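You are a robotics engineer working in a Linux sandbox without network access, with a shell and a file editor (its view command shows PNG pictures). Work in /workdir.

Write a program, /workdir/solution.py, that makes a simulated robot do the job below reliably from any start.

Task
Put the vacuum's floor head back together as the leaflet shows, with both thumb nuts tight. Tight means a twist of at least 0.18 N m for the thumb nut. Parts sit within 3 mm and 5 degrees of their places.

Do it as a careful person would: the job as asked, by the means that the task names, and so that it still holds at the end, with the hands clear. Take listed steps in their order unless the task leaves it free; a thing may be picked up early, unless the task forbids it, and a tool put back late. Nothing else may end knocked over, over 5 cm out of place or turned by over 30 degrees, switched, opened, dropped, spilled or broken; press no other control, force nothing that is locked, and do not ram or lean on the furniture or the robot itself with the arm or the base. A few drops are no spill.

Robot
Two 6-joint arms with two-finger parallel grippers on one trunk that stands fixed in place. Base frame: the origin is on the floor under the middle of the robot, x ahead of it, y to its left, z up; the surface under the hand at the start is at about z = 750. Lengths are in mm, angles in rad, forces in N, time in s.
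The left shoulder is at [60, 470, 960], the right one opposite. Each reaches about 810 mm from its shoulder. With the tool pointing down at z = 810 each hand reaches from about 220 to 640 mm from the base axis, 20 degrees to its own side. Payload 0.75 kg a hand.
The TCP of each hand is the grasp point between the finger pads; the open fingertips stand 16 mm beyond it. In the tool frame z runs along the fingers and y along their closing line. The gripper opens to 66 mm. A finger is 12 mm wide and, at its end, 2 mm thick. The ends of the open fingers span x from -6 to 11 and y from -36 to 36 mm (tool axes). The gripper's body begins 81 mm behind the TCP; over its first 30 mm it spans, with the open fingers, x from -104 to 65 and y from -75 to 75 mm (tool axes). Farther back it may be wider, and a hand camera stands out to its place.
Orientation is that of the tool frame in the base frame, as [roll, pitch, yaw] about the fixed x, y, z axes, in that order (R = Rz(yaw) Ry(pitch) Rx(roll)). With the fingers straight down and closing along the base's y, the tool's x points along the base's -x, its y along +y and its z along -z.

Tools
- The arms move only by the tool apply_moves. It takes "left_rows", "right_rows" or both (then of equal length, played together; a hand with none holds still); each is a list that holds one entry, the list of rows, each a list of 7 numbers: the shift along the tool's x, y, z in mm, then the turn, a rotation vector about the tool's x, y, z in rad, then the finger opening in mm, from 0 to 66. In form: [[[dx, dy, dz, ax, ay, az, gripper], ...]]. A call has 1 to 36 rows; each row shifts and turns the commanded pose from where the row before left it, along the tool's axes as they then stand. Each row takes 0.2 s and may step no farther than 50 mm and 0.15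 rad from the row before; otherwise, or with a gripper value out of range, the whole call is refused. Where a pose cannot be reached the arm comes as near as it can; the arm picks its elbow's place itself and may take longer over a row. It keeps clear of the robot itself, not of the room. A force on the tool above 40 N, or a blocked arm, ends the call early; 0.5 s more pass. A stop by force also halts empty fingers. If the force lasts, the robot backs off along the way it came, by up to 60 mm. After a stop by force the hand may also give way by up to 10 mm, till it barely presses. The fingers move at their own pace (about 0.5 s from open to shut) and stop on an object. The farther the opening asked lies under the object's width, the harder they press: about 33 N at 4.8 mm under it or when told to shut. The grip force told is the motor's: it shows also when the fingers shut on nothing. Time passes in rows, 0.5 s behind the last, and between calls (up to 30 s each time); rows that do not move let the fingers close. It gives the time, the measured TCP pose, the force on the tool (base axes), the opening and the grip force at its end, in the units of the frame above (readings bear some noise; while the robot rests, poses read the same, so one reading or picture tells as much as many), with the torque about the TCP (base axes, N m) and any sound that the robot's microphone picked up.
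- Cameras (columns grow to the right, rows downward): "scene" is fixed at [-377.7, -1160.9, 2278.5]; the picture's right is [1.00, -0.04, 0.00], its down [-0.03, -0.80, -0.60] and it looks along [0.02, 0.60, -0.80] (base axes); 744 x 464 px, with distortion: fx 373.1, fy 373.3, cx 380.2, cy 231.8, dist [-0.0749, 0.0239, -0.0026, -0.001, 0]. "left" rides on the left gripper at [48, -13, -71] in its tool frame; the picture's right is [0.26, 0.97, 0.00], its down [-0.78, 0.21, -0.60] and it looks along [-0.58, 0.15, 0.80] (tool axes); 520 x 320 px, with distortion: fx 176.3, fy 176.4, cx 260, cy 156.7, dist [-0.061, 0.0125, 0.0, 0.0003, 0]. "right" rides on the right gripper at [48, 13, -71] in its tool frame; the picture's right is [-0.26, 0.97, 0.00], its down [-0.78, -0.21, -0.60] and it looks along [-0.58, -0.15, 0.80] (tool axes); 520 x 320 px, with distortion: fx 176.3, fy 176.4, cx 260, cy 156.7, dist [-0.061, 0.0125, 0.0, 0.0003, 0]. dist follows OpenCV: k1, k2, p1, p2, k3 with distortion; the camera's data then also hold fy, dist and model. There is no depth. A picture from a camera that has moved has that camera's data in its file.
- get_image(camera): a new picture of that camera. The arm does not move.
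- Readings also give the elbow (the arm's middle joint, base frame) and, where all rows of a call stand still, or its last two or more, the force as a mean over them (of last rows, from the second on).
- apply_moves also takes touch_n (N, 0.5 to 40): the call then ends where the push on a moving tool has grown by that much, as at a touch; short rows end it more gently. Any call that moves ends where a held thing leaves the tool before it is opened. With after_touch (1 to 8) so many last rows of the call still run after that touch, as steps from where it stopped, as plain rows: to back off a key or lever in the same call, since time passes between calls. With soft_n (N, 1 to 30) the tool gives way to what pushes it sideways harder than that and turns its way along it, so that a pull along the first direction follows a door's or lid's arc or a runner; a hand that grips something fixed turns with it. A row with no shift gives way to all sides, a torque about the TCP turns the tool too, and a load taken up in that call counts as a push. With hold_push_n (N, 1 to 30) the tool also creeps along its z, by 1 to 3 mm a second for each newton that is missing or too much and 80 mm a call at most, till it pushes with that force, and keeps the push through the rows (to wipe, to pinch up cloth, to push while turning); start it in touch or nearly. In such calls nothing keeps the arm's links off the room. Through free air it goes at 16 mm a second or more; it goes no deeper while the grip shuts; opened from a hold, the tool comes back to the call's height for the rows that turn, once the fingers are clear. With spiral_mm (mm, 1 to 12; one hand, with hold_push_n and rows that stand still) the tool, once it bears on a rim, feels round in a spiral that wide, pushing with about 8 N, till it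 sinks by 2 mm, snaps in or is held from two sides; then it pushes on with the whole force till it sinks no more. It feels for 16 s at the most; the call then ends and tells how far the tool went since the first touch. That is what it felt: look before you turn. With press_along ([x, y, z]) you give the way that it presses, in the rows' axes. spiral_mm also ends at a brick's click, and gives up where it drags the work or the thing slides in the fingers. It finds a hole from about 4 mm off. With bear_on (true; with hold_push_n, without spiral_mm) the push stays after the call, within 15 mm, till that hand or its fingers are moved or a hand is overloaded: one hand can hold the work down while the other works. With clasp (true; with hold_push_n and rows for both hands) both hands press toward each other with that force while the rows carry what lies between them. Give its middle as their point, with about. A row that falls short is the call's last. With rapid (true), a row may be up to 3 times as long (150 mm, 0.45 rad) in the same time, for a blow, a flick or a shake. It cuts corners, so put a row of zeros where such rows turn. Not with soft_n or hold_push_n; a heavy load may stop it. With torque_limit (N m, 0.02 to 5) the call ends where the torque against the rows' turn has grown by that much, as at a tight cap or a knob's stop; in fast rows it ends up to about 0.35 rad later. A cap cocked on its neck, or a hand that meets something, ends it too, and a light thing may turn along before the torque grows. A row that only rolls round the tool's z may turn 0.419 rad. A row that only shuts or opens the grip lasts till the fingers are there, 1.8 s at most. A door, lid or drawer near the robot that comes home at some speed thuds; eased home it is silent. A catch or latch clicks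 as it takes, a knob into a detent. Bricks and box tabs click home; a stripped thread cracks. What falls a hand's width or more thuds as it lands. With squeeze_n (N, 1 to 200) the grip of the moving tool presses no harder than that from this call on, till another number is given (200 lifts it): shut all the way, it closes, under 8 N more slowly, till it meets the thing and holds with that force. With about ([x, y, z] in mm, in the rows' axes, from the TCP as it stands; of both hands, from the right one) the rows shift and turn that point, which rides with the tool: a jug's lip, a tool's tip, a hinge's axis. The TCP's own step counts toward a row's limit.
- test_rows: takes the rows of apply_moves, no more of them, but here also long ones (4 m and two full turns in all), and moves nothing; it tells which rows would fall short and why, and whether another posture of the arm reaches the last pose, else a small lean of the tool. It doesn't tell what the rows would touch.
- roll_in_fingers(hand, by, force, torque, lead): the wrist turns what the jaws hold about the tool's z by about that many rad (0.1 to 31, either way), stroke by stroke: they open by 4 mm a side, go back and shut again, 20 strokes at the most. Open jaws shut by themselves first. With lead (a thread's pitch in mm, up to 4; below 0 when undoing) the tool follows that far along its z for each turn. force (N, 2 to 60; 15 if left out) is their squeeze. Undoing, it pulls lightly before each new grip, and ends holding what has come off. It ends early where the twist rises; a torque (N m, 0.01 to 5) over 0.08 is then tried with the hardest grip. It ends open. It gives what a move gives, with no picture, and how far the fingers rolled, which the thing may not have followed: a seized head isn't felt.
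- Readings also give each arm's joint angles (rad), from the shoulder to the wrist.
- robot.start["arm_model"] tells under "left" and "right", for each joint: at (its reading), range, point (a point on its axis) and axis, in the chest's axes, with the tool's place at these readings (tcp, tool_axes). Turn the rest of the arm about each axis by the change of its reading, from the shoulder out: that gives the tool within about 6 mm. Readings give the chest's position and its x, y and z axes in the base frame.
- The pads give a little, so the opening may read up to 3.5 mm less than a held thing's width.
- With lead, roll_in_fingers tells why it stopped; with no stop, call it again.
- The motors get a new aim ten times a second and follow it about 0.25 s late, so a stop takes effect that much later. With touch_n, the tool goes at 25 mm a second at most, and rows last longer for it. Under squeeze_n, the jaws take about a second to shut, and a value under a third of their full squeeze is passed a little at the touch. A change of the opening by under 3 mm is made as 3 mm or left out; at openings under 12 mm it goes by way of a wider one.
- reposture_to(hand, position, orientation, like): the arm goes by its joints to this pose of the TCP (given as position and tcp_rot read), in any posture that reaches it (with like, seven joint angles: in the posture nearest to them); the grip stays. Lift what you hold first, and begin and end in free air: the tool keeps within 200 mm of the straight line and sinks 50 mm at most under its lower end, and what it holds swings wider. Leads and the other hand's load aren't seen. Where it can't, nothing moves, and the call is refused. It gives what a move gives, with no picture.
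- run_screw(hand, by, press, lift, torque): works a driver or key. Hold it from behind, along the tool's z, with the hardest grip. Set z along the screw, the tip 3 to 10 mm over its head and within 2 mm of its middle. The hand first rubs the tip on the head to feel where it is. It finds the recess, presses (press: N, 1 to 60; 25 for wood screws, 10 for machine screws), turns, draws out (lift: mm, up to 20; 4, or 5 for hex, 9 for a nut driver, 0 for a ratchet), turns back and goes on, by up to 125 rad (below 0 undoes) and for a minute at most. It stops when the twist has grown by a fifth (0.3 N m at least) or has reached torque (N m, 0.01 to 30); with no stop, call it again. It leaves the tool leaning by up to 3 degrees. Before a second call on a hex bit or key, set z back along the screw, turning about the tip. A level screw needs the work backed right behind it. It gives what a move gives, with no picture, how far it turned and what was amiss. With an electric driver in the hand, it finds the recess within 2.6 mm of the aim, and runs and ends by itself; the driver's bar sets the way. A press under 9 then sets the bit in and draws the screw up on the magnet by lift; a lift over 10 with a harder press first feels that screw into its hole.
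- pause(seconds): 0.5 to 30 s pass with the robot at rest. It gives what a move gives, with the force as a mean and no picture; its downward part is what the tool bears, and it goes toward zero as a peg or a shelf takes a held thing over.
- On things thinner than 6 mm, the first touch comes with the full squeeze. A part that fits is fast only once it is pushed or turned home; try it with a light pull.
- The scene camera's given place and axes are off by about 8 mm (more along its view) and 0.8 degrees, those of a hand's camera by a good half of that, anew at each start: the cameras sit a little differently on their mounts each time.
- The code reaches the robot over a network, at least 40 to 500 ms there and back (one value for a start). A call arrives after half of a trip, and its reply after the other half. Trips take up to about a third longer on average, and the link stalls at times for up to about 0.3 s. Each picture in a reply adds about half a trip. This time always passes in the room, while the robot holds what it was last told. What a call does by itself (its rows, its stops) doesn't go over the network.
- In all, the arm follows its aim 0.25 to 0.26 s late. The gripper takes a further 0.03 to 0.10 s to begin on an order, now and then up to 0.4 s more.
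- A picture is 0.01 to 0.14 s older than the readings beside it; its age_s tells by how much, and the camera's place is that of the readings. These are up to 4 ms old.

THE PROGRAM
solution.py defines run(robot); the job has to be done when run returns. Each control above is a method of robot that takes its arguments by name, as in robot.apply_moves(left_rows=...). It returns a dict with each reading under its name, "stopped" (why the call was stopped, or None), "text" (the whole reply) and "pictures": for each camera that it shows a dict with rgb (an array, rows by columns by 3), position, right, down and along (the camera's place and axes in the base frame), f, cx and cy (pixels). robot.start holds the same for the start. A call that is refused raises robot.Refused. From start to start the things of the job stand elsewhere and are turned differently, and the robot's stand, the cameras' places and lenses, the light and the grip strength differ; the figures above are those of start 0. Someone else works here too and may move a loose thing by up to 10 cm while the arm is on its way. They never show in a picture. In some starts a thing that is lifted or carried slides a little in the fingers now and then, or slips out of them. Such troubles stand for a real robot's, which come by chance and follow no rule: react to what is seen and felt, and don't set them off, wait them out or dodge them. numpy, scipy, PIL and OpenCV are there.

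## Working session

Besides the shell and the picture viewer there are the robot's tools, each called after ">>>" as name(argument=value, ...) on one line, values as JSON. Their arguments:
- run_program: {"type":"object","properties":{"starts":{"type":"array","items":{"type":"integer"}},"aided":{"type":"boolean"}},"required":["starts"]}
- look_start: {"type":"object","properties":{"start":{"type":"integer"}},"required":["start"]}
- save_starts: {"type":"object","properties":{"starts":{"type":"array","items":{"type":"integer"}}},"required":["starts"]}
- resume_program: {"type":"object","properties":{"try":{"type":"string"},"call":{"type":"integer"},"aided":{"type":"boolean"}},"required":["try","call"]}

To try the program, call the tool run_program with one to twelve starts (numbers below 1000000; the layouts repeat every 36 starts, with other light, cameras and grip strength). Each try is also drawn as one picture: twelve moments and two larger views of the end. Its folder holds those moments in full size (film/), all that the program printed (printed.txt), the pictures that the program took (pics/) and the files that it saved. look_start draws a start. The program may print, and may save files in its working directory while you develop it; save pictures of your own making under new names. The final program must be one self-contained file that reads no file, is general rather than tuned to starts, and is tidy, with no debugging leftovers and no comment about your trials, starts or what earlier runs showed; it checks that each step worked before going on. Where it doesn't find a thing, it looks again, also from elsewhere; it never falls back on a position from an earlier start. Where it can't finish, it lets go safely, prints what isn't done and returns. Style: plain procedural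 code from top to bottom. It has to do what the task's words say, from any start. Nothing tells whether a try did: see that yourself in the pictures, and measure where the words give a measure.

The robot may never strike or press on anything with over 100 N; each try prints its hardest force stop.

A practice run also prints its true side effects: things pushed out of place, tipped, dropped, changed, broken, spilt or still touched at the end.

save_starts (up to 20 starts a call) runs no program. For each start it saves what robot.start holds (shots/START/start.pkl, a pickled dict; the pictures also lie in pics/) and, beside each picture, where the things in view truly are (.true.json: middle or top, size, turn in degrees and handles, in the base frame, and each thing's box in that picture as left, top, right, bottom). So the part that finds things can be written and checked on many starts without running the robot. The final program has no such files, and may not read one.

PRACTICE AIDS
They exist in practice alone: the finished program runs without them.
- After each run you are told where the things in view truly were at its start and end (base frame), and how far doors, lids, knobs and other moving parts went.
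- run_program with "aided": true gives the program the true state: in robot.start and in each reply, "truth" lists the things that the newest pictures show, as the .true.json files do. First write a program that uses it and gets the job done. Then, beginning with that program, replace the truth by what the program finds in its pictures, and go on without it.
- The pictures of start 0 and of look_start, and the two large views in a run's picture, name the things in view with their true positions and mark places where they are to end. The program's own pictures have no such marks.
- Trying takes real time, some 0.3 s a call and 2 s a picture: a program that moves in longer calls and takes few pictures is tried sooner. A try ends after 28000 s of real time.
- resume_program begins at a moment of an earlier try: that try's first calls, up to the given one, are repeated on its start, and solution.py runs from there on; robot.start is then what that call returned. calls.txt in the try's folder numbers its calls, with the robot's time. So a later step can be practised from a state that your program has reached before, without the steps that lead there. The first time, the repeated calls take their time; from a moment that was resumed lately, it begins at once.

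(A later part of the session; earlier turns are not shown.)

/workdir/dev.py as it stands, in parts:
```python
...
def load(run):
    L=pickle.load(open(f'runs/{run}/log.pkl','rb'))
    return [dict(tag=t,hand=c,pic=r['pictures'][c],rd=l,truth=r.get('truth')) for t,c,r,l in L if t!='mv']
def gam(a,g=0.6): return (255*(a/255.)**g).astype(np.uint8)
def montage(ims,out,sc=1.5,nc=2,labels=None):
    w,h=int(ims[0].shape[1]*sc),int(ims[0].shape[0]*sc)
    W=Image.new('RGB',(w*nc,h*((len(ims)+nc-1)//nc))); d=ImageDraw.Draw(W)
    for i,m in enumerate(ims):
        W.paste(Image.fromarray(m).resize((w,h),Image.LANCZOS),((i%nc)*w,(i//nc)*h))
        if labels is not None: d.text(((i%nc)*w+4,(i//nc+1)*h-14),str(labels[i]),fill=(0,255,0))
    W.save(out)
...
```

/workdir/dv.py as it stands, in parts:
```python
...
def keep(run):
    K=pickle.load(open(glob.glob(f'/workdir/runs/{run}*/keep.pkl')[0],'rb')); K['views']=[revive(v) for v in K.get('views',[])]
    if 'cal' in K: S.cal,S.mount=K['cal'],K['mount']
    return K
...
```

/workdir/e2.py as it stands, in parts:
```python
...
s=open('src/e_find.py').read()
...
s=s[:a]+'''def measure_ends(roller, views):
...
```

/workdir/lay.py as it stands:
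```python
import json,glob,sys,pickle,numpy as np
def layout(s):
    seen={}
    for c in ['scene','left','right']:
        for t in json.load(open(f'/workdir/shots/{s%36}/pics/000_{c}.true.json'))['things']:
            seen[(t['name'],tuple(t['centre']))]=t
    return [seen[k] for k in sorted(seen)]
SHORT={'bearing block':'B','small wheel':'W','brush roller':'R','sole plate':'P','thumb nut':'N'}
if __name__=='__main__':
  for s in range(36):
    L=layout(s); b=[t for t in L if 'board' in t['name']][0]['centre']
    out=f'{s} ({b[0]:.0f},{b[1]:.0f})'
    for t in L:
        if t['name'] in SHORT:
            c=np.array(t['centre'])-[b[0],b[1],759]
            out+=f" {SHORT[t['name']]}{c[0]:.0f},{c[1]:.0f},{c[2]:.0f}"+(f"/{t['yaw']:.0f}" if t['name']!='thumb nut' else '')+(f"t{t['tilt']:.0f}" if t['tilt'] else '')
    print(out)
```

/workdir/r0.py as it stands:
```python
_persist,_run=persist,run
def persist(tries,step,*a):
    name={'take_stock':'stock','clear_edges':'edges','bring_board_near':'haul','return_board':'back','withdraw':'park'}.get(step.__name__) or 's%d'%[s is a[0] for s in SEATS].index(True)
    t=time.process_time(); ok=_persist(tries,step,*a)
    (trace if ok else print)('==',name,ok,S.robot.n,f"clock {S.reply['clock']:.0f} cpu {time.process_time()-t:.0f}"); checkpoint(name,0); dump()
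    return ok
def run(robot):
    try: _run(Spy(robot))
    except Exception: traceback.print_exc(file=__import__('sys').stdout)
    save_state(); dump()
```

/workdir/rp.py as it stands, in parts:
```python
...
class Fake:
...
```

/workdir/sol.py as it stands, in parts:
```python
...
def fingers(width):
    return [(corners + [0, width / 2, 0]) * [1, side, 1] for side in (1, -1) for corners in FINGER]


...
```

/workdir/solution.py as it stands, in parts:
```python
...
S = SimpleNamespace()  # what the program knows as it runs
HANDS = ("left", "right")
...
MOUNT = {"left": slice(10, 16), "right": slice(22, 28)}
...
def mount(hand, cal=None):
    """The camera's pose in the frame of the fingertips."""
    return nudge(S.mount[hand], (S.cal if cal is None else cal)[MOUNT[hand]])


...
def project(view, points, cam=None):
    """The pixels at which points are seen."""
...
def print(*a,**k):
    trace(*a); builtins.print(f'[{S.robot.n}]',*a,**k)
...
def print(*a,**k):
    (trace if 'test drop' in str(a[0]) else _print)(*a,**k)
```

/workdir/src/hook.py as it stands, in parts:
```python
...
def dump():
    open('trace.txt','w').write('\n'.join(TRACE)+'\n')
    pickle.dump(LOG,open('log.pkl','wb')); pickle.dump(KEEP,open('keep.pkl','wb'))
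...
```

```bash
cd /workdir && cat src/i_board.py src/j_run.py src/hook.py x8.py
```

```text
# ---------------------------------------------------------------- sliding the board

def shove(hand, way, down, slack):
    """Moves the fingertips by way, bearing down with down N; after some slack the board comes along."""
    start, ahead, gone = tip_at(hand), 0, 0
    try:
        while gone < norm(way) - 10 and ahead < gone + 90:
            target = min(ahead, norm(way))
            q = joints_for(hand, shifted(start, unit(way) * target))
            force = (10 + (ahead - target) / 4) * unit(way) - down * Z
            command(hand, q + slopes(hand, q)[:, :3] @ force / STIFFNESS, step=.02)
            ahead, gone = ahead + 8, gap(start, tip_at(hand))[:3] @ unit(way)
        say("shove", ahead, G(start, tip_at(hand)), np.round(S.reply[hand + "_mean force"]))
        relax(hand)
    finally:
        moved = gap(start, tip_at(hand))[:3] - slack * unit(way)
        S.cal[:2] += (turn(S.cal[3] * Z) @ moved)[:2]
        S.astray = True


def haul_board(goal):
    """Draws the board to where both arms reach the whole housing, by the housing's near wall."""
    way = turn(-S.cal[3] * Z) @ np.r_[goal - S.cal[:2], 0]
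    options = []
    for hand in HANDS:
        for y in np.arange(-90, 91, 10):
            for lean in (0, .1, .2, .3):
                for yaw in (np.pi / 2, -np.pi / 2):
                    T = downward(carry(S.housing.T, (-88, y, 10)), yaw, -lean * SIDE[hand] * X)
                    if reaches(hand, T, before(T), shifted(T, way)) and finger_room(T, 24, S.housing) > 4:
                        veer = abs(np.cross(T[:3, 3], way)[2]) / 320 ** 2
                        options.append((10 * veer + lean + .05 * abs(joints_for(hand, T)[5]), len(options), hand, T))
    if not options:
        raise Trouble("the housing is out of reach")
    _, _, hand, T = min(options)
    say("haul", hand, way, T[:3, 3], T[:3, 2])
    S.grip[hand] = 24
    travel(hand, before(T))
    look(hand)
    glide(hand, before(T), backed(T, 12), speed=50)
    settle(hand, T[:3, 3], 1.5)
    if not 1 < jaws(hand, 0) < 10:
        raise Trouble("the fingers missed the housing's wall")
    shove(hand, way, 5, 2)
    jaws(hand, 20)
    glide(hand, raised(hand, backed(tip_at(hand), 50), 0), speed=50)
    find_board(hand)


def push_board(way):
    """Pushes the board along x or y, with the shut fingertips on the mat against the housing."""
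    along = unit(way)
    aside = np.clip(wrap(S.cal[3] - S.home[2]) * 240 ** 2 / norm(way), -80, 80)
    place = carry(S.housing.T, (-102, aside, 3) if along[0] else (-5, -137 * along[1], 3))
    way = way + 22 * along
    options = []
    for hand in HANDS:
        for yaw in np.arange(4) * np.pi / 2:
            for lean in (.3, .4, .5, .6):
                T = downward(place, yaw, lean * np.cross(along, Z))
                if (reaches(hand, T, before(T), shifted(T, way), before(shifted(T, way)))
                        and finger_room(shifted(T, 7 * along), 0, None) > 1):
                    options.append((strain(hand, T) + strain(hand, shifted(T, way)) + lean, len(options), hand, T))
    if not options:
        raise Trouble("the housing is out of reach")
    _, _, hand, T = min(options)
    say("push", hand, way, T[:3, 3], T[:3, 2])
    S.grip[hand] = 0
    travel(hand, before(T))
    glide(hand, backed(T, 12), speed=50)
    settle(hand, T[:3, 3], 2)
    shove(hand, way, 6, 14)
    S.grip[hand] = 0
    glide(hand, raised(hand, before(tip_at(hand)), 0), speed=50)
    find_board(hand)


def return_board():
    """Pushes the board back in short stages, in which it cannot veer far, and stops a little short."""
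    for _ in range(8):
        way = turn(-S.cal[3] * Z) @ np.r_[S.home[:2] - [14, 0] - S.cal[:2], 0]
        say("return", way, S.cal[3] - S.home[2])
        if abs(way[1]) > 18:
            push_board(way[1] * Y)
        elif way[0] > 16:
            push_board(way[0] / np.ceil(way[0] / 60) * X)
        else:
            break
    if norm(S.home[:2] - S.cal[:2]) > 42:
        raise Trouble("the board is not back in its place")


# ---------------------------------------------------------------- the whole job

# The seats in the housing's frame, in the leaflet's order, and the hands that may fill them.
SEATS = [SimpleNamespace(kind=kind, T=flat(x, y * SIDE[hands[0]], z, yaw), hands=hands,
                         name=f"{hands[0]} {kind}" if y else kind)
         for kind, x, y, z, yaw in (("block", -62, 116.4, 22, np.pi / 2), ("roller", -62, 0, 24.2, np.pi / 2),
                                    ("wheel", -2, 98.3, 25.5, np.pi / 2), ("plate", -30, 0, 37, 0),
                                    ("nut", -2, 52.3, 40, 0))
         for hands in ((("left",), ("right",)) if y else (HANDS,))]
INSERT = {"block": insert_block, "roller": insert_roller, "wheel": insert_wheel,
          "plate": insert_plate, "nut": insert_nut}
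# How far off in x, y, z and tilt a seated part may be measured. A wheel that is in its pocket at all lies right,
# and so does a plate that lies flat, though it may have drawn the housing along in its nest.
PLAY = {"block": (2.5, 2.5, 2.5, .08), "roller": (2.5, 1.4, 2.5, .05), "wheel": (7, 5, 10, .15),
        "plate": (7, 5, 2, .035), "nut": (4, 4, 8.5, .2)}


def misfit(part, seat):
    """How far off its seat a part was last measured, in x, y, z and tilt."""
    T = inv(S.housing.T) @ upright(part)
    return np.r_[T[:3, 3] - seat.T[:3, 3], norm(T[:3, 2] - Z)]


def inspect(part):
    """Measures a part from two sides; looks for it if it is not there."""
    place = part.T[:3, 3]
    views = views_about(place, 170, 2)
    if norm(place[:2] - [-30, 0]) < 150:
        measure_housing(views)
    if not refit(part, views, [2, 3 if part.kind == "roller" else 2, 2, .04, .04, .04]):
        forget(part)
        seek(part.kind, place)


def recover():
    """After a mishap: puts down what is still held, gets the hand clear and finds out how things stand."""
    hand, held = S.out, S.held
    if held is not None and S.width[hand] < 4:
        S.held = None
        forget(held)
    relax(hand)
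    if S.held is None:
        let_go(hand)
    elif S.mishaps > 9:  # as a last resort it is set down right where it is
        for _ in range(2):
            send(hand, [[*-5 * tip_at(hand)[2, :3], 0, 0, 0]] * 36, touch_n=10)
        let_go(hand)
    else:
        glide(hand, raised(hand, shifted(tip_at(hand), 25 * Z), 75), speed=40)
        put_down(hand, held, S.width[hand] + 12, hand)
    if S.astray:
        find_board(hand)
    if any(part is S.part for part in S.parts):
        inspect(S.part)
    elif S.part is not None and S.part.kind in missing():
        seek(S.part.kind, S.part.T[:3, 3])
    S.part = None


def persist(tries, step, *arguments):
    """Does a step, and after each mishap does it again; True if it was done."""
    for _ in range(tries):
        try:
            if S.upset:
                recover()
                S.upset = False
            step(*arguments)
            S.mishaps = 0
            return True
        except (Trouble, S.robot.Refused, ValueError) as trouble:
            print(f"Mishap: {trouble}.")
            S.upset, S.mishaps = True, S.mishaps + 1
    return False


def take_stock():
    for hand in HANDS:
        measure_mount(hand)
        find_board(hand)
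    S.home = S.cal[[0, 1, 3]]
    find_parts(survey(OVERVIEW, 290))
    while missing():
        seek(missing()[0])


def clear_edges():
    """Moves in those parts that lie on or over the board's edge, and would fall off as it slides."""
    for part in S.parts:
        margin = 12 if part.kind in ("wheel", "roller") else 4
        if np.any(np.abs(part.T[:2, 3]) > np.array([190, 440]) - margin) and grasps(part):
            S.part = part
            grasp = take(part, None)
            put_down(grasp.hand, part, grasp.opening, grasp.taker)
            inspect(part)
    S.part = None


def bring_board_near():
    """Slides the board into both arms' reach, and sees where that has left the parts that roll."""
    goal = np.array([max(420, S.home[0] - 155), 0])
    for _ in range(3):
        if S.cal[0] > goal[0] + 20 or abs(S.cal[1]) > 20:
            haul_board(goal)
    find_parts(survey(OVERVIEW, 290))


def next_part(seat):
    """The loose part for a seat: one that is in it or nearly, else the one farthest to the seat's side."""
    if not any(part.kind == seat.kind and not part.done for part in S.parts):
        seek(seat.kind)
    return min((part for part in S.parts if part.kind == seat.kind and not part.done),
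               key=lambda part: (norm(part.T[:3, 3] - seat.T[:3, 3]) > 40, -part.T[1, 3] * seat.T[1, 3]))


def move(part, seat):
    """Takes a part to its seat if one grip will do, else to a place from which one will."""
    rehearsed = rehearse(part, seat) if part.kind == "plate" else None
    grasp = take(part, seat)
    found = grasp.direct and seating(grasp.hand, part.kind, part.grip, seat)
    if not found:
        return put_down(grasp.hand, part, grasp.opening, seat.hands[0])
    S.cal, S.cov = rehearsed or (S.cal, S.cov)
    INSERT[part.kind](grasp.hand, part, found[1])
    if part.kind != "nut":
        part.T = S.housing.T @ found[1]


def install(seat):
    """Works on a seat until its part is seen to be in it; a nut is then tightened."""
    for _ in range(6):
        part = S.part = next_part(seat)
        off = misfit(part, seat)
        fits = np.abs(off) < PLAY[part.kind]
        say("seat", part.kind, off)
        if fits.all():
            if part.kind == "nut":
                tighten(seat.hands[0], part)
            part.T, part.place, part.done, S.part = S.housing.T @ seat.T, seat.T, True, None
            return
        if part.kind == "roller" and fits[[0, 2, 3]].all():
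            shift_roller(-off[1])
        else:
            move(part, seat)
        inspect(part)
    raise Trouble(f"the {seat.kind} does not get into its seat")


def rehearse(part, seat):
    """Calibrates the empty hand where it will bring the plate, which will hide the mat from the camera."""
    grasp = plan(part, seat)
    if grasp.direct:
        T = S.housing.T @ seat.T @ inv(grip_of(part, grasp.T))
        S.grip[grasp.hand] = 66
        for height in (60, 25):
            travel(grasp.hand, shifted(T, height * Z))
            measure_housing([look(grasp.hand)])
    return S.cal.copy(), S.cov.copy()


def withdraw():
    for hand in HANDS:
        park(hand)


def begin(robot):
    S.robot, S.out, S.held, S.part, S.home = robot, "right", None, None, None
    S.upset, S.astray, S.mishaps = False, False, 0
    S.housing, S.parts = SimpleNamespace(kind="housing", T=flat(-2, 0), place=np.eye(4), done=True), []
    S.q, S.width, S.grip = {}, {}, {hand: 66 for hand in HANDS}
    read(robot.start)
    S.aim, S.looked = dict(S.q), dict(S.q)
    S.mount = {hand: inv(forward(hand, S.q[hand]) @ TIP) @ camera_of(robot.start["pictures"][hand]) for hand in HANDS}
    S.cal = np.r_[520, 0, 759, np.zeros(25)]
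    S.cov = np.diag(np.r_[80, 80, 2, .05, np.tile([.025] * 6 + [4] * 3 + [.006] * 3, 2)] ** 2)


def run(robot):
    begin(robot)
    ready, undone = persist(2, take_stock), []
    if ready:
        persist(5, clear_edges)
        ready = persist(4, bring_board_near)
    for seat in SEATS:
        ready = ready and persist(8, install, seat)
        if not ready:
            undone.append(f"fitting the {seat.name}")
    S.part = None
    if S.home is not None and not persist(4, return_board):
        undone.append("putting the board back")
    S.astray = False
    if not persist(3, withdraw):
        undone.append("taking the hands clear")
    print(f"Not done: {', '.join(undone)}." if undone else "The floor head is together and both nuts are tight.")
# ---- dev only
import pickle, time, traceback, os
np.set_printoptions(precision=2, suppress=True, linewidth=220)
LOG=[]
import builtins
TRACE=[]
def trace(*a): TRACE.append(' '.join(map(str,a)))
def print(*a,**k):
    trace(*a); builtins.print(f'[{S.robot.n}]',*a,**k)
class Spy:
    def __init__(s,r): s.r=r; s.start=r.start; s.Refused=r.Refused; s.n=0; LOG.append(('start',{},r.start))
    def __getattr__(s,name):
        def f(**kw):
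            out=getattr(s.r,name)(**kw); s.n+=1; LOG.append((name,kw,out))
            if name!='get_image':
                ex=' | '.join(l for l in out['text'].split('\n') if not l.startswith(('left_','right_','chest','clock','stops so far')) and 'joints allow' not in l)
                if ex: trace(f'   [{s.n}] {name}:',ex[:VERB])
            return out
        return f
VERB=260
KEEP={}
def dump():
    open('trace.txt','w').write('\n'.join(TRACE)+'\n')
    pickle.dump(LOG,open('log.pkl','wb')); pickle.dump(KEEP,open('keep.pkl','wb'))
def truth(cam='scene'):
    r=S.robot.get_image(camera=cam); T=r.get('truth') or []
    return T['things'] if isinstance(T,dict) else T
KIND={'bearing block':'block','small wheel':'wheel','brush roller':'roller','sole plate':'plate','thumb nut':'nut','floor head housing':'housing'}
def true_parts(L=None):
    L=L or truth()
    b=[t for t in L if 'board' in t['name']][0]; B=flat(*b['centre'][:2],759,np.radians(b['yaw']+90)); P=[]
    for t in L:
        k=KIND.get(t['name'])
        if k and k!='housing': P.append(SimpleNamespace(kind=k,T=inv(B)@flat(*t['centre'],np.radians(t['yaw']+(90 if k=='plate' else 0))),tilt=t['tilt']))
    return P
def tell(kind=None):
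    print('  TRUE',' | '.join(f"{p.kind} {p.T[:3,3].round(1)} {np.degrees(heading(p.T[:3,0])):.0f} t{p.tilt}" for p in true_parts() if kind in (None,p.kind)))
def store(v,parts=(),tag=''):
    KEEP.setdefault('views',[]).append({**{k:x for k,x in v.__dict__.items() if k in('hand','q','K','dist','width','located','cam','tip')},'rgb':v.rgb.astype(np.uint8),'free':v.free.astype(np.uint8),'parts':[SimpleNamespace(kind=p.kind,T=p.T.copy()) for p in parts],'tag':tag})
def G(A,B):
    g=gap(A,B); return f"{g[:3].round(1)} {(g[3:]*1000).round(0)}"
def save_state():
    KEEP['S']={k:v for k,v in S.__dict__.items() if k not in('robot','reply','views')}; KEEP['cal']=S.cal; KEEP['mount']=S.mount
def short(x):
    if isinstance(x,(float,np.floating)): return f'{x:.2f}' if abs(x)<3 else f'{x:.1f}'
    if isinstance(x,(list,tuple)): return '('+' '.join(map(short,x))+')'
    return str(x)
def say(*a): trace(f'[{S.robot.n}]',*map(short,a))
def note(tag,part,T,share,count,views):
    if LOUD: say('  ',tag,part.kind,G(part.T,T),f'{share:.2f} {count}')
    for v in views: store(v,[SimpleNamespace(kind=part.kind,T=T)],f'{S.robot.n} {tag} {part.kind} {share:.2f}')
LOUD=True
def checkpoint(name,loud=1):
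    pickle.dump({'n':S.robot.n,'S':{k:v for k,v in S.__dict__.items() if k not in('robot','reply','views')}},open(f'cp_{name}.pkl','wb'))
def restore(robot,run,name):
    import glob
    c=pickle.load(open(glob.glob(f'/workdir/runs/{run}*/cp_{name}.pkl')[0],'rb')); S.__dict__.update(c['S']); S.robot=Spy(robot); S.robot.n=c['n']; S.reply=robot.start
def spy(view,lost,miss,count,share,information,odd):
    if GRID or odd>40 or count<7: say("     grid",int(lost),miss[:3].round(1),(miss[3:]*1000).round(),f"{count:.0f} {share:.2f} odd {odd:.0f}")
GRID=False

def stages():
    return [('stock',2,take_stock),('edges',4,clear_edges),('haul',3,bring_board_near)]+[(f's{i}',6,install,seat) for i,seat in enumerate(SEATS)]+[('back',3,return_board),('park',2,withdraw)]
def main(first=None,last=None):
    on=first is None
    try:
        for name,*a in stages():
            if on:
                t=time.process_time(); ok=persist(*a); (trace if ok and name not in ('back','s7') else print)('==',name,ok,S.robot.n,f"clock {S.reply['clock']:.0f} cpu {time.process_time()-t:.0f}"); checkpoint(name,0)
                if not ok or name==last: break
            on=on or name==first
    except Exception: traceback.print_exc(file=__import__('sys').stdout)
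    save_state(); dump()
```

```bash
cd /workdir && python mkfinal.py solution.py; cp -r src old/v9; cat dv.py rp.py sv.py; head -40 runs/054_start105/trace.txt | cut -c1-200
```

```text
1876 lines
import pickle,sys,os,time,glob,numpy as np,cv2
os.system('cd /workdir; cat src/[a-z]_*.py > sol.py')
from sol import *
from dev import montage,gam
from lay import layout
np.set_printoptions(precision=2,suppress=True,linewidth=220)
KIND={'bearing block':'block','small wheel':'wheel','brush roller':'roller','sole plate':'plate','thumb nut':'nut','floor head housing':'housing'}
def revive(v):
    v=SimpleNamespace(**v); v.rgb=v.rgb.astype(np.float32); v.free=v.free.astype(np.float32); v.smooth=cv2.GaussianBlur(v.rgb,(0,0),.6); return v
def keep(run):
    K=pickle.load(open(glob.glob(f'/workdir/runs/{run}*/keep.pkl')[0],'rb')); K['views']=[revive(v) for v in K.get('views',[])]
    if 'cal' in K: S.cal,S.mount=K['cal'],K['mount']
    return K
def true_parts(L):
    b=[t for t in L if 'board' in t['name']][0]; B=flat(*b['centre'][:2],759,np.radians(b['yaw']+90)); P=[]
    for t in L:
        k=KIND.get(t['name'])
        if k=='housing': P.append(SimpleNamespace(kind=k,T=np.eye(4),tilt=0))
        elif k: P.append(SimpleNamespace(kind=k,T=inv(B)@flat(*t['centre'],np.radians(t['yaw']+(90 if k=='plate' else 0))),tilt=t['tilt']))
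    return P
def overlay(v,parts,sc=3,g=.7,others=True):
    im=cv2.resize(gam(v.rgb,g),None,fx=sc,fy=sc,interpolation=cv2.INTER_CUBIC)
    for p in parts:
        for u in edges_seen(v,p.kind,p.T,[o for o in parts if o is not p] if others else ())[1]: cv2.circle(im,tuple(((u+.5)*sc-.5).round().astype(int).tolist()),1 if sc>2.5 else 0,(0,255,255),-1)
    return im
def crop(v,parts,place,half=40,sc=5,g=.6):
    c=project(v,np.array(place,float)).round().astype(int); im=np.pad(overlay(v,parts,sc,g),((200*sc,200*sc),(200*sc,200*sc),(0,0))); c=np.clip(c,-100,[620,420])+200
    return im[(c[1]-half)*sc:(c[1]+half)*sc,(c[0]-half)*sc:(c[0]+half)*sc]
def data(n):
    K=pickle.load(open(f'/workdir/data/{n}.pkl','rb')); S.cal,S.mount=K['cal'],K['mount']; S.out=S.held=None
    S.housing,S.parts=SimpleNamespace(kind='housing',T=flat(-1.5,0)),[]
    return [revive(v) for v in K['views']],K['true']
def cp(run,name):
    c=pickle.load(open(glob.glob(f'/workdir/runs/{run}*/cp_{name}.pkl')[0],'rb')); S.__dict__.update(c['S']); return c['n']
import sol
sol.say=lambda *a:print(*a); sol.note=sol.spy=lambda *a:None
import pickle,glob,sys,os,importlib
class Fake:
    class Refused(Exception): pass
    def __init__(s,run,upto=None):
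        s.L=pickle.load(open(glob.glob(f'/workdir/runs/{run}*/log.pkl')[0],'rb')); s.start=s.L[0][2]; s.i=0; s.upto=upto
    def __getattr__(s,name):
        def f(**kw):
            s.i+=1
            if s.i>=len(s.L) or s.i==s.upto: raise KeyboardInterrupt('end of log')
            n,k,out=s.L[s.i]
            if n!=name: raise KeyboardInterrupt(f'diverged at {s.i}: {name} vs {n}')
            return out
        return f
def replay(run,upto=None):
    import solution
    solution.dump=lambda:None; solution.checkpoint=lambda n:None
    try: solution.run(Fake(run,upto))
    except KeyboardInterrupt as e: print(e)
    return solution
if __name__=='__main__': replay(sys.argv[1])
from dv import *
K=keep(sys.argv[1]); idx=[int(a) for a in sys.argv[2].split(',')] if len(sys.argv)>2 and sys.argv[2]!='-' else range(len(K['views']))
sc=float(sys.argv[3]) if len(sys.argv)>3 else .6
V=[K['views'][i] for i in idx]
montage([overlay(v,v.parts)[:660,180:1380] for v in V],'pics/a.png',sc,int(1900/(1200*sc)),[f'{i} {v.tag}' for i,v in zip(idx,V)])
[7] board left [479.83  97.09 758.53  -0.06] (0.80 0.50 0.42)
[7]    housing housing [ 2.2  0.3 -0. ] [-0.  0. -1.] 0.80 979
[14] board right [489.44 104.92 758.31  -0.02] (0.77 0.39 0.41)
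[14]    housing housing [ 0.4 -0.3  0. ] [ 0.  0. -2.] 0.77 1145
[24]      grid 0 [1.3 6.4 0.6] [-6. -3.  0.] 65 0.42 odd 42
[31]      grid 0 [ 1.4 -8.  -0.1] [ 1.  4. -3.] 114 0.68 odd 58
[43] found plate [  12.5 -298.7    9.3] [-0.01  0.02  1.  ] 1.09
[43] ends 1.25 222.4
[43] found roller [ 87.8 279.7  15.2] [-0.01 -0.    1.  ] 0.89
[43] found nut [-157.2 -135.4    6. ] [-0.   -0.01  1.  ] 1.09
[43] found nut [ -52.1 -170.4    6.4] [0.01 0.02 1.  ] 1.06
[43] found wheel [ 130.5 -120.    19.6] [ 0.01 -0.    1.  ] 0.90
[43] found wheel [-149.6  -27.9   19.4] [-0.02  0.    1.  ] 0.82
[43] found block [-152.1  252.4   18.3] [-0.01 -0.    1.  ] 0.95
[43] found block [-170.1  155.6   18. ] [-0.  0.  1.] 0.89
== stock True 43 clock 81 cpu 10
== edges True 43 clock 81 cpu 0
[43] haul right [ -69.41 -101.21    0.  ] [-87.63 -89.8   10.  ] [ 0.  0. -1.]
[66] shove 128 [-66.  -94.4  -1.2] [ 16. -12.   8.] [13. 20.  2.]
[71] board right [423.55  13.3  757.03   0.05] (0.81 0.45 0.48)
[71]    housing housing [-3.8 -1.1 -0. ] [-0. -0.  1.] 0.81 1147
[81]      grid 0 [1.7 5.7 0.6] [-1.  1. -0.] 70 0.76 odd 74
[96]      grid 0 [ 0.5 -4.7  0.5] [ 5.  2. -1.] 106 0.73 odd 60
[100]    refit plate [ 2.6  4.1 -0.1] [ 1. -1.  1.] 0.89 3691
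[100]    refit roller [7.1 2.5 0.9] [ 3. -0. -4.] 0.78 745
[100] ends 1.25 195.6
[100]    refit nut [2.1 4.  0.1] [-1.  2.  7.] 0.87 230
[100]    refit nut [ 2.2  3.5 -0.2] [ 3. -2. -2.] 0.89 217
[100]    refit wheel [1.8 4.  0.2] [ -2.  -4. -14.] 0.76 402
[100]    refit wheel [3.1 1.7 0.1] [-1. -1. 19.] 0.71 501
[100]    refit block [4.4 4.5 0.2] [ 2.  6. -5.] 0.78 631
[100]    refit block [ 3.6  3.9 -0.2] [ 3.  6. -6.] 0.76 624
== haul True 100 clock 191 cpu 4
[100] seat block [-82.99 141.39  -3.5    0.  ]
[103]    refit block [-0.1  0.1 -0.4] [-2. -5. 11.] 0.79 170
[108] took block left True [-0.7  0.7  0.6] [-15.  -6.  -8.] width 10.5
  (test drop) block
Mishap: test drop.
[116]      grid 0 [-1.9  5.4 -0.6] [-5. -3.  2.] 103 0.77 odd 122
[118]      grid 0 [ 0.9 -4.  -0.3] [ 2.  2. -1.] 100 0.66 odd 89
```

```bash
cd /workdir && ./mk r0.py && cat > t31.py <<'E'
import pickle,glob,numpy as np
from solution import *
np.set_printoptions(precision=1,suppress=True,linewidth=200)
for f in sorted(glob.glob('runs/05[134]*/cp_stock.pkl')):
    try: c=pickle.load(open(f,'rb'))['S']
    except Exception as e: continue
    cal=c['cal']
    import builtins
    builtins.print(f.split('/')[1],'z %.1f'%cal[2],*[str(np.r_[cal[MOUNT[h]][:3],1000*cal[MOUNT[h]][3:]]) for h in HANDS])
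E
python t31.py; python mkfinal.py solution.py
```

```text
051_start81 z 760.7 [ 2.2 -7.5 -1.  -0.  -9.6  0.5] [ 2.   1.4 -4.7 -7.6 -1.7  7.1]
051_start82 z 762.0 [  5.8  -5.5  -0.8  -9.  -12.8   0.9] [-3.6  0.   2.6 -1.9 -9.4 -7. ]
051_start83 z 756.4 [ 8.9 -0.9 -3.3  4.8  9.9  0.4] [ 4.6  1.5 -6.3  5.2 -5.3 -0.4]
051_start84 z 756.2 [ 5.8 -0.3  0.7 -7.5  5.   3.9] [-4.3  2.7  1.9  0.3 -0.6 -3.5]
051_start85 z 759.0 [ 8.1 -1.3 -7.6 -0.9  2.9  0.8] [ 4.7 -2.9 -3.1 -4.9 -6.1  7. ]
051_start86 z 760.5 [-1.7  0.1 -3.2 -5.   2.6  4.2] [ 0.2 -2.7  5.8 -4.6  2.   2. ]
051_start87 z 761.5 [ 1.2  0.1  3.6 -4.  -4.7  0.7] [ -3.9  -0.6   1.1  -2.  -10.1  -3.8]
051_start88 z 757.4 [-1.8 -3.2 14.5 -1.5 -1.5 -5. ] [ 5.8 -4.9 -3.2 -4.8 -7.4  5.3]
051_start89 z 758.4 [-1.9 -4.5 -0.8 -2.1  0.1  2.4] [ 6.7  0.4 -0.9 -4.1  2.1  0. ]
051_start90 z 756.8 [ 4.9 -1.  -1.7  0.2 -0.3 -7.3] [  4.   -3.6   3.3   5.5 -10.4   6. ]
051_start91 z 759.7 [ 2.1  0.5  7.6 -6.6  6.8 -1.2] [ 7.  -1.6 -7.9 -4.7  5.8  0.2]
051_start92 z 758.7 [ 1.7  0.6 -1.  -4.8 -4.1 -0.2] [ -2.8   0.4   8.2   9.9   4.7 -11.5]
053_start100 z 757.5 [-0.7 -2.2  0.2 -4.7 -0.1 -5.8] [-1.2  0.9  5.1 -9.8 -3.2  0.1]
053_start101 z 758.4 [-1.3  0.9  7.6 -2.2  2.1 -1.3] [-10.5   0.   11.1  -3.8  -3.9  -2.7]
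053_start102 z 761.1 [ 6.4 -7.4 -4.2 -3.3 -0.6 -4.2] [0.5 1.8 4.7 0.  2.4 5. ]
053_start103 z 756.3 [-0.6  2.1 -1.5  1.4  2.6 -3.5] [-6.9 -2.9  2.2  3.7 -5.5  1.9]
053_start126 z 757.0 [-0.7 -2.9  7.   5.1  2.8 -0.4] [ 6.8  4.3 -6.3  6.7  3.3  5. ]
053_start93 z 759.8 [ 4.4 -6.8 -8.   0.8  1.2  5.6] [-0.4  3.3  6.2  0.7 -2.6 11. ]
053_start94 z 758.4 [-6.5 -1.1 11.5 -4.3  0.1  2.7] [-6.7  2.6 -1.1 -0.6  2.  -0.5]
053_start95 z 761.0 [-7.2 -5.7  4.2 -1.6 -3.1 -0.3] [-7.8  1.   6.3  4.8 -6.6  0.2]
053_start96 z 757.7 [-4.6  0.9  7.4  3.4 -3.3  4.7] [-4.7  1.7  0.8  0.4  6.6 -3.5]
053_start97 z 760.0 [ 4.1 -3.6  2.4 -5.4 -1.9  4.4] [ 5.3  2.4  0.5  9.6 -5.8 -9.8]
053_start98 z 759.6 [-0.5 -1.2 -0.5 -1.3 -5.4  5.3] [ 0.8  1.8  1.7 -3.2 -1.2  1.6]
053_start99 z 756.8 [-3.7  1.4  4.7  3.4  2.1  9.3] [ -0.2  -3.9   3.6  -1.8 -12.4   8.1]
054_start105 z 757.2 [ 3.1  2.2  5.1  4.5  0.8 23.5] [ -8.8  -5.4  15.1  -1.5 -10.7  -7.8]
054_start106 z 758.6 [ 4.   1.7 -2.5 -3.1 -6.  -3. ] [  9.7  -3.4 -11.1  -1.5  -3.4  -1.5]
054_start107 z 757.3 [-2.6 -7.3 -2.5 -0.8 -0.4  4.7] [-3.9  2.7 -2.5  2.1  0.1  3.1]
054_start108 z 758.6 [ 3.5 -4.2 -1.9 -6.4 -5.2 -3.7] [ 0.7  0.  -3.1  9.9 -8.5  5.3]
054_start109 z 759.3 [-2.8 -1.5 -4.9 -4.1 -2.   4.1] [-0.4 -7.   0.2  2.  -5.6  4.1]
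054_start110 z 759.7 [ 4.8 -0.6 -6.1 -0.9 -8.8 -0.8] [ 0.1  1.1  0.5 -0.9  2.5  0.2]
054_start111 z 761.0 [ 0.8 -5.4  7.6 -3.5  2.5  0.1] [-6.9 -1.5  8.4  0.1 -5.  -1.4]
054_start112 z 766.2 [ 4.4  1.5 -3.7 -8.   2.5 -0.7] [ 1.2 -0.9  7.7 -9.6 -0.6 -3.4]
054_start121 z 758.4 [ 1.   2.8  3.3  2.1 -5.7  3.6] [ 1.1 -3.4 -1.   3.4 -3.7 -2.9]
054_start125 z 757.5 [ 3.8  3.7  4.4 -5.5 -1.8 -5.1] [-1.3  1.3  5.5 -5.8 -3.2 -2.4]
054_start132 z 758.2 [ 4.7  4.  -0.3  5.5  9.9 12.6] [ 1.1 -0.6 -4.6  2.7 -3.3 -1.6]
054_start133 z 760.4 [  2.1  -3.   -1.9  -0.1 -10.7   1.5] [ 2.8  4.7 -5.3  0.2 -1.7  1.9]
1876 lines
```

```bash
cd /workdir && ls runs/054_start105 runs/054_start105/pics | head -40; head -12 runs/054_start105/calls.txt | cut -c1-150; cat dev.py | head -30
```

```text
runs/054_start105:
calls.txt
cp_back.pkl
cp_edges.pkl
cp_haul.pkl
cp_park.pkl
cp_s0.pkl
cp_s1.pkl
cp_s2.pkl
cp_stock.pkl
film
film.png
keep.pkl
log.pkl
pics
printed.txt
solution.py
trace.txt

runs/054_start105/pics:
000_left.json
000_left.png
000_right.json
000_right.png
000_scene.json
000_scene.png
004_left.json
004_left.png
006_left.json
006_left.png
009_left.json
009_left.png
013_right.json
013_right.png
016_right.json
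016_right.png
018_right.json
018_right.png
020_right.json
020_right.png
1 4.4 s apply_moves
2 8.2 s apply_moves
3 8.3 s get_image
4 13.0 s apply_moves
5 13.1 s get_image
6 14.6 s apply_moves
7 14.7 s get_image
8 20.4 s apply_moves
9 24.2 s apply_moves
10 24.3 s get_image
11 28.8 s apply_moves
12 28.9 s get_image
from base import *
from PIL import Image, ImageDraw
def load(run):
    L=pickle.load(open(f'runs/{run}/log.pkl','rb'))
    return [dict(tag=t,hand=c,pic=r['pictures'][c],rd=l,truth=r.get('truth')) for t,c,r,l in L if t!='mv']
def gam(a,g=0.6): return (255*(a/255.)**g).astype(np.uint8)
def montage(ims,out,sc=1.5,nc=2,labels=None):
    w,h=int(ims[0].shape[1]*sc),int(ims[0].shape[0]*sc)
    W=Image.new('RGB',(w*nc,h*((len(ims)+nc-1)//nc))); d=ImageDraw.Draw(W)
    for i,m in enumerate(ims):
        W.paste(Image.fromarray(m).resize((w,h),Image.LANCZOS),((i%nc)*w,(i//nc)*h))
        if labels is not None: d.text(((i%nc)*w+4,(i//nc+1)*h-14),str(labels[i]),fill=(0,255,0))
    W.save(out)
def cam_of(p):
    R=np.array([p['right'],p['down'],p['along']]).T; U,_,V=np.linalg.svd(R)
    return np.array(p['position'],float),U@V
def proj(p,C,X):
    Y=(X-C[0])@C[1]; z=np.maximum(Y[...,2],1e-3); x=Y[...,0]/z; y=Y[...,1]/z; r2=np.minimum(x*x+y*y,5); k=p['dist']
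    f=1+k[0]*r2+k[1]*r2*r2
    return np.stack([p['cx']+p['f']*(x*f+2*k[2]*x*y+k[3]*(r2+2*x*x)),p['cy']+p['fy']*(y*f+k[2]*(r2+2*y*y)+2*k[3]*x*y)],-1)
def rect(p,C,z,x0,x1,y0,y1,res=.5,img=None):
    xs=np.arange(x1,x0,-res); ys=np.arange(y1,y0,-res)
    X=np.stack([*np.meshgrid(xs,ys,indexing='ij'),np.full((len(xs),len(ys)),z)],-1)
    uv=proj(p,C,X).astype(np.float32)
    return cv2.remap(p['rgb'] if img is None else img,uv[...,0],uv[...,1],cv2.INTER_CUBIC)
def ticks(im,x0,x1,y0,y1,res,step=50,col=(0,255,0),full=False):
    im=im.copy()
    for x in np.arange(np.ceil(x0/step)*step,x1,step):
        v=int(round((x1-x)/res)); cv2.putText(im,str(int(x)),(0,v),0,.35,col)
        for y in np.arange(np.ceil(y0/step)*step,y1,step):
```

```bash
cd /workdir && ./mk r0.py && cat > t32.py <<'E'
import sys,builtins
import solution as s, numpy as np, cv2
from rp import *
from dev import montage,gam
fm=s.find_mount; ims=[]
def f(hand,views):
    fm(hand,views); S=s.S; e=S.cal[s.MOUNT[hand]]
    builtins.print(hand,e[:3],e[3:]*1000,np.sqrt(np.diag(S.cov)[s.MOUNT[hand]])*[1,1,1,1e3,1e3,1e3])
    v=views[0]; rgb=np.mean([v.rgb for v in views],0); sc=4
    im=cv2.resize(gam(rgb,.7),None,fx=sc,fy=sc,interpolation=cv2.INTER_CUBIC)
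    for side in (1,-1):
        for a,b,out,count in s.FINGER_EDGES:
            a, b = [(np.array(p) + [0, S.width[hand] / 2, 0]) * [1, side, 1] for p in (a, b)]
            for u in s.project(v,np.array([a + t * (b - a) for t in np.linspace(.08, 1, count)]),s.mount(hand)): cv2.circle(im,tuple(((u+.5)*sc-.5).round().astype(int).tolist()),2,(0,255,255),-1)
    ims.append(im[300:,:])
s.find_mount=f; s.GRID=True
s.dump=lambda:None; s.checkpoint=lambda *a:None
try: s.run(Fake(sys.argv[1],int(sys.argv[2])))
except KeyboardInterrupt as e: pass
builtins.print('\n'.join(s.TRACE))
montage(ims,'pics/a.png',.8,1)
E
python t32.py 054_start105 44; python mkfinal.py solution.py
```

```text
left [2.91 2.68 4.81] [ 8.46  4.21 27.  ] [0.18 0.34 0.34 3.14 3.29 2.46]
right [-9.05 -5.8  14.64] [ -6.58  -4.19 -10.06] [0.12 0.23 0.24 2.75 2.68 1.62]
[7]      grid 1 [ 29.6 -93.3   7.9] [-24.  21.  86.] 95 0.68 odd 6
[7] board left [479.83  97.09 758.53  -0.06] (0.80 0.50 0.42)
[7]    housing housing [ 2.2  0.3 -0. ] [-0.  0. -1.] 0.80 979
[14]      grid 1 [-23.3  -2.5   7. ] [  8. -16. -45.] 85 0.48 odd 3
[14] board right [489.44 104.92 758.31  -0.02] (0.77 0.39 0.41)
[14]    housing housing [ 0.4 -0.3  0. ] [ 0.  0. -2.] 0.77 1145
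[16]      grid 0 [-1.1 -2.  -0.8] [-0. -3.  0.] 82 0.49 odd 6
[18]      grid 0 [ 0.1 -2.5 -2.2] [-2.  3.  2.] 50 0.36 odd 17
[20]      grid 0 [2.1 1.4 2.4] [ 2. -1. -2.] 73 0.38 odd 30
[22]      grid 0 [-0.9  0.2  0.9] [ 0. -0.  0.] 84 0.45 odd 5
[24]      grid 0 [1.3 6.4 0.6] [-6. -3.  0.] 65 0.42 odd 42
[26]      grid 0 [ 0.1  2.9 -0.4] [-8. -1. -1.] 101 0.47 odd 5
[28]      grid 0 [-1.  -0.4 -0.5] [-2.  0. -0.] 87 0.44 odd 3
[31]      grid 0 [ 1.4 -8.  -0.1] [ 1.  4. -3.] 114 0.68 odd 58
[33]      grid 0 [-1.4 -0.1  0.6] [-2.  1.  3.] 89 0.59 odd 12
[35]      grid 0 [ 1.8 -1.4 -1.3] [ 2.  4. -0.] 137 0.70 odd 11
[37]      grid 0 [ 2.2 -0.7  0.3] [ 0.  4. -0.] 127 0.66 odd 6
[39]      grid 0 [ 0.6 -5.4  0.3] [20.  5. -0.] 104 0.64 odd 37
[41]      grid 0 [ 0.2 -0.8  0.4] [ 6. -1. -2.] 122 0.55 odd 16
[43]      grid 0 [-0.4 -0.1  1.9] [ 1. -1.  0.] 132 0.58 odd 27
[43] found plate [  12.5 -298.7    9.3] [-0.01  0.02  1.  ] 1.09
[43] ends 1.25 222.4
[43] found roller [ 87.8 279.7  15.2] [-0.01 -0.    1.  ] 0.89
[43] found nut [-157.2 -135.4    6. ] [-0.   -0.01  1.  ] 1.09
[43] found nut [ -52.1 -170.4    6.4] [0.01 0.02 1.  ] 1.06
[43] found wheel [ 130.5 -120.    19.6] [ 0.01 -0.    1.  ] 0.90
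[43] found wheel [-149.6  -27.9   19.4] [-0.02  0.    1.  ] 0.82
[43] found block [-152.1  252.4   18.3] [-0.01 -0.    1.  ] 0.95
[43] found block [-170.1  155.6   18. ] [-0.  0.  1.] 0.89
== stock True 43 clock 81 cpu 18
== edges True 43 clock 81 cpu 0
[43] haul right [ -69.41 -101.21    0.  ] [-87.63 -89.8   10.  ] [ 0.  0. -1.]
1876 lines
```

View /workdir/pics/a.png

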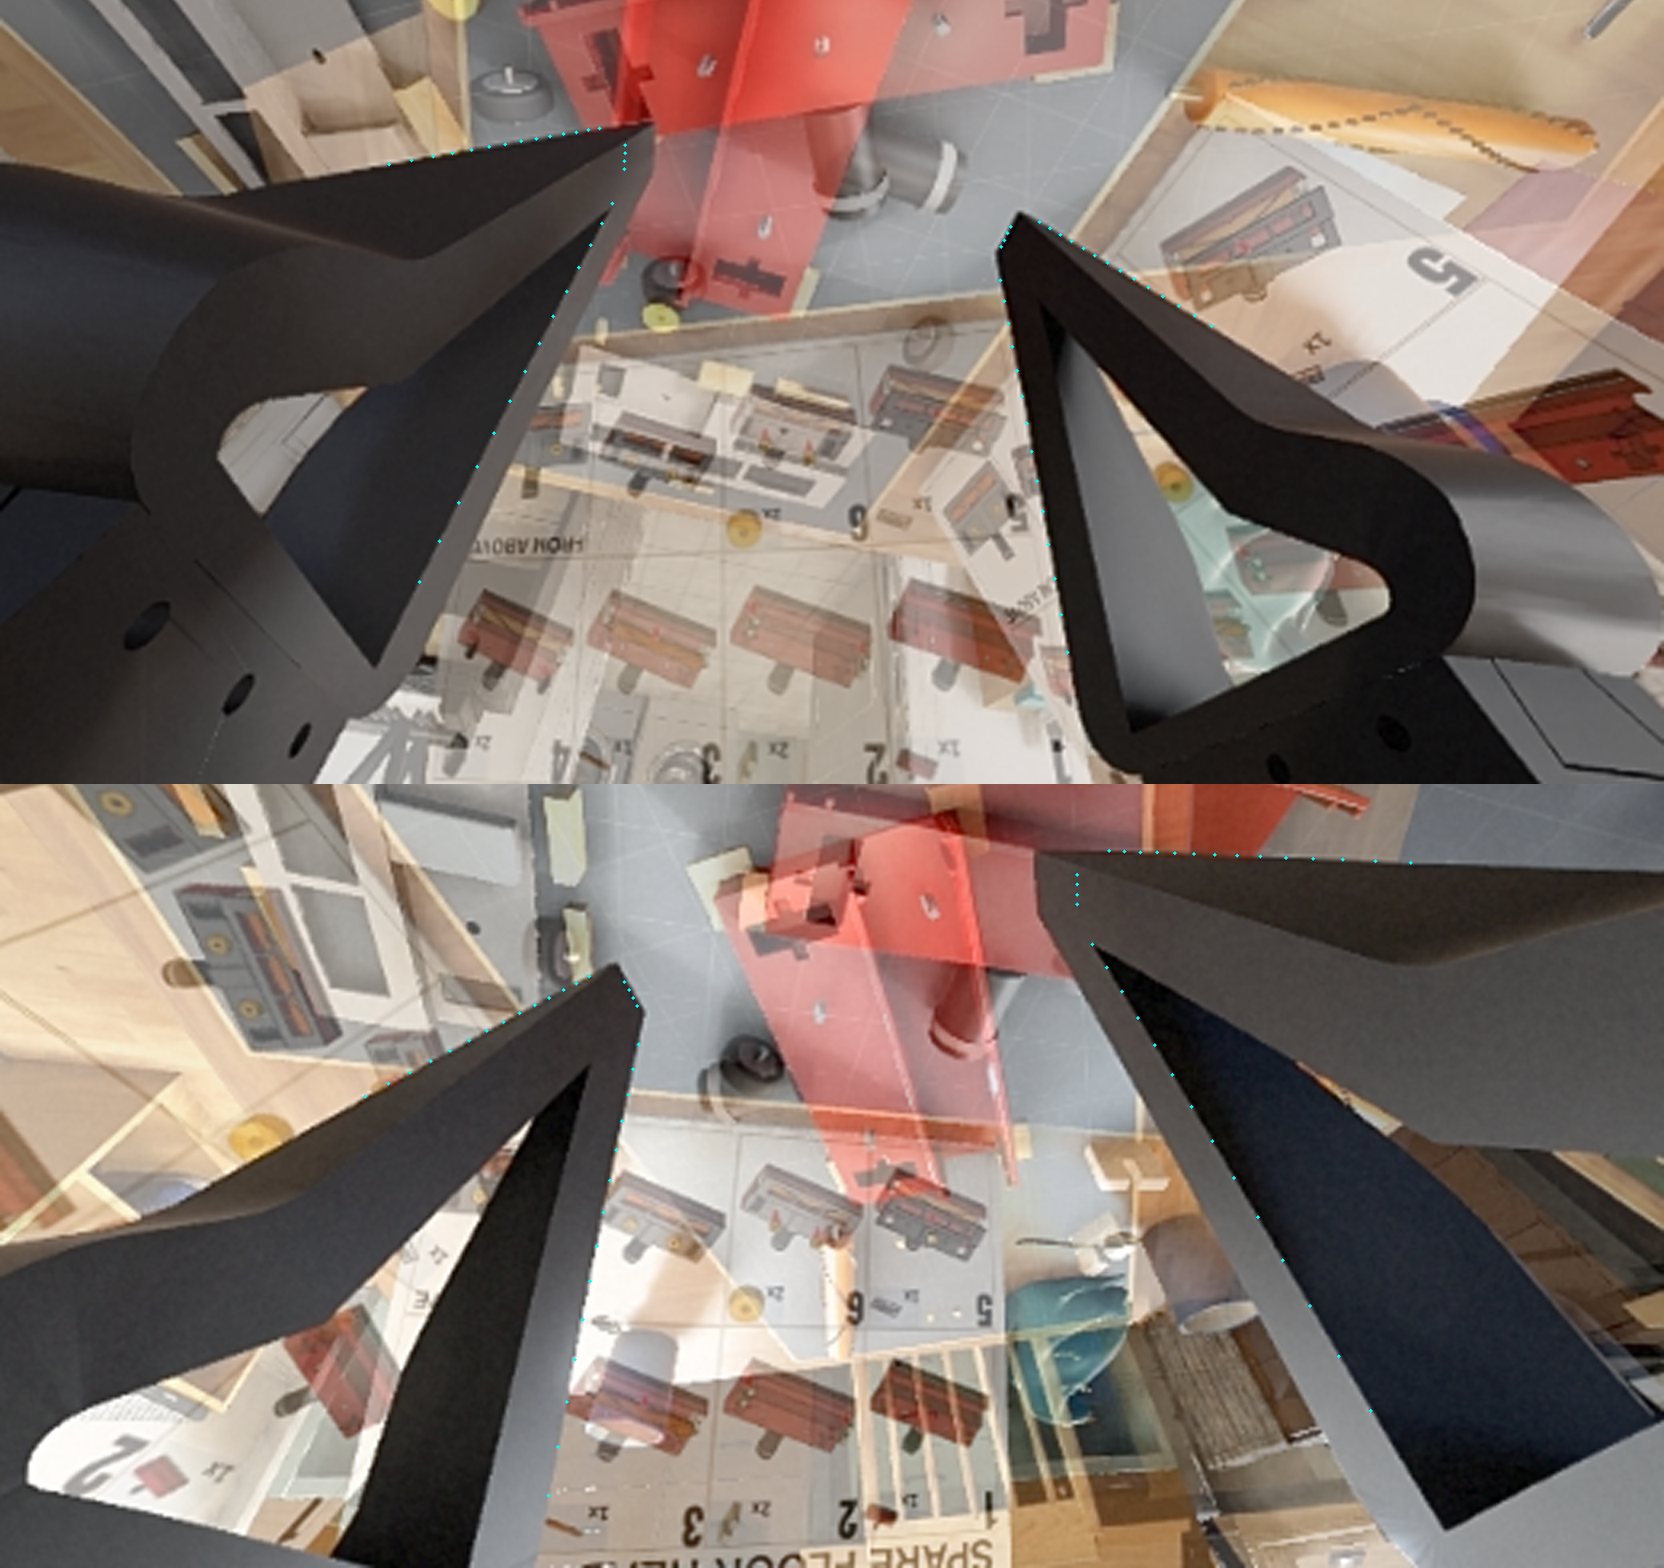

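```bash
cd /workdir && for d in runs/0[3-5]*; do n=$(ls $d/pics 2>/dev/null | grep -c png); echo -n "$(basename $d):$n "; done; echo; cat runs/054_start105/pics/004_left.json; df -h . | tail -1
```

```text
030_start0:0 031_start0:0 032_start0:0 033_start0:0 034_start0:0 035_start0:0 036_start0:0 037_start0:0 038_start0:0 039_start0:0 040_start0:0 041_start0:0 042_start0:0 043_start0:0 044_start0:0 045_start36:0 045_start37:0 045_start38:0 045_start39:0 045_start40:0 045_start41:0 045_start42:0 045_start43:0 045_start44:0 045_start45:0 045_start46:0 045_start47:0 046_start48:0 046_start49:0 046_start50:0 046_start51:0 046_start52:0 046_start53:0 046_start54:0 046_start55:0 046_start56:0 046_start57:0 046_start58:0 046_start59:0 047_start60:0 047_start61:0 047_start62:0 047_start63:0 047_start64:0 047_start65:0 047_start66:0 047_start67:0 047_start68:0 047_start69:0 047_start70:0 047_start71:0 048_start72:0 049_start73:0 049_start74:0 049_start75:0 049_start76:0 050_start77:0 050_start78:0 050_start79:0 050_start80:0 051_start81:0 051_start82:0 051_start83:0 051_start84:0 051_start85:0 051_start86:0 051_start87:0 051_start88:0 051_start89:0 051_start90:0 051_start91:0 051_start92:0 052_start0:0 053_start100:121 053_start101:110 053_start102:132 053_start103:135 053_start126:116 053_start93:118 053_start94:124 053_start95:126 053_start96:97 053_start97:86 053_start98:128 053_start99:114 054_start105:124 054_start106:320 054_start107:175 054_start108:133 054_start109:197 054_start110:166 054_start111:355 054_start112:160 054_start121:164 054_start125:190 054_start132:309 054_start133:474 
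{"position": [415.5, 125.4, 1041.3], "right": [0.2387, 0.971, -0.0109], "down": [0.7513, -0.1775, 0.6357], "along": [0.6153, -0.16, -0.7719], "f": 176.3, "cx": 260.0, "cy": 156.7, "fy": 176.4, "dist": [-0.061, 0.0125, 0.0, 0.0003, 0], "model": "radial", "age_s": 0.109}/dev/vda        252G  8.5G   73G  11% /
```

```bash
cd /workdir && cat > t33.py <<'E'
from dv import *
import json
from PIL import Image
D=[]
for d in sorted(glob.glob('runs/05[34]*')):
    c=pickle.load(open(d+'/cp_stock.pkl','rb'))['S']
    for h in HANDS:
        fs=sorted(glob.glob(f'{d}/pics/*_{h}.png'))[1:3]; j=json.load(open(fs[0][:-3]+'json'))
        K=np.array([[j['f'],0,j['cx']],[0,j['fy'],j['cy']],[0,0,1]])
        D.append(dict(name=d[5:]+h[0],hand=h,mount=c['mount'],ref=c['cal'][MOUNT[h]],K=K,dist=np.array(j['dist'],float),rgb=[np.array(Image.open(f).convert('RGB')) for f in fs]))
for f in sorted(glob.glob('data/*.pkl'))+sorted(glob.glob('runs/05[01]*/keep.pkl')):
    try: K=pickle.load(open(f,'rb')); K['mount']
    except Exception: continue
    for h in HANDS:
        V=[v for v in K['views'] if v['hand']==h and v['width']>65]
        if len(V)<5: continue
        D.append(dict(name=f[5:]+h[0],hand=h,mount=K['mount'],ref=K['cal'][MOUNT[h]],K=V[0]['K'],dist=V[0]['dist'],rgb=[V[0]['rgb'],V[4]['rgb']]))
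pickle.dump(D,open('data/fingers.pk','wb')); print(len(D))
E
python t33.py; ls -la data/fingers.pk
```

```text
120
-rw-r--r-- 1 agent agent 119880222 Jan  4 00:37 data/fingers.pk
```

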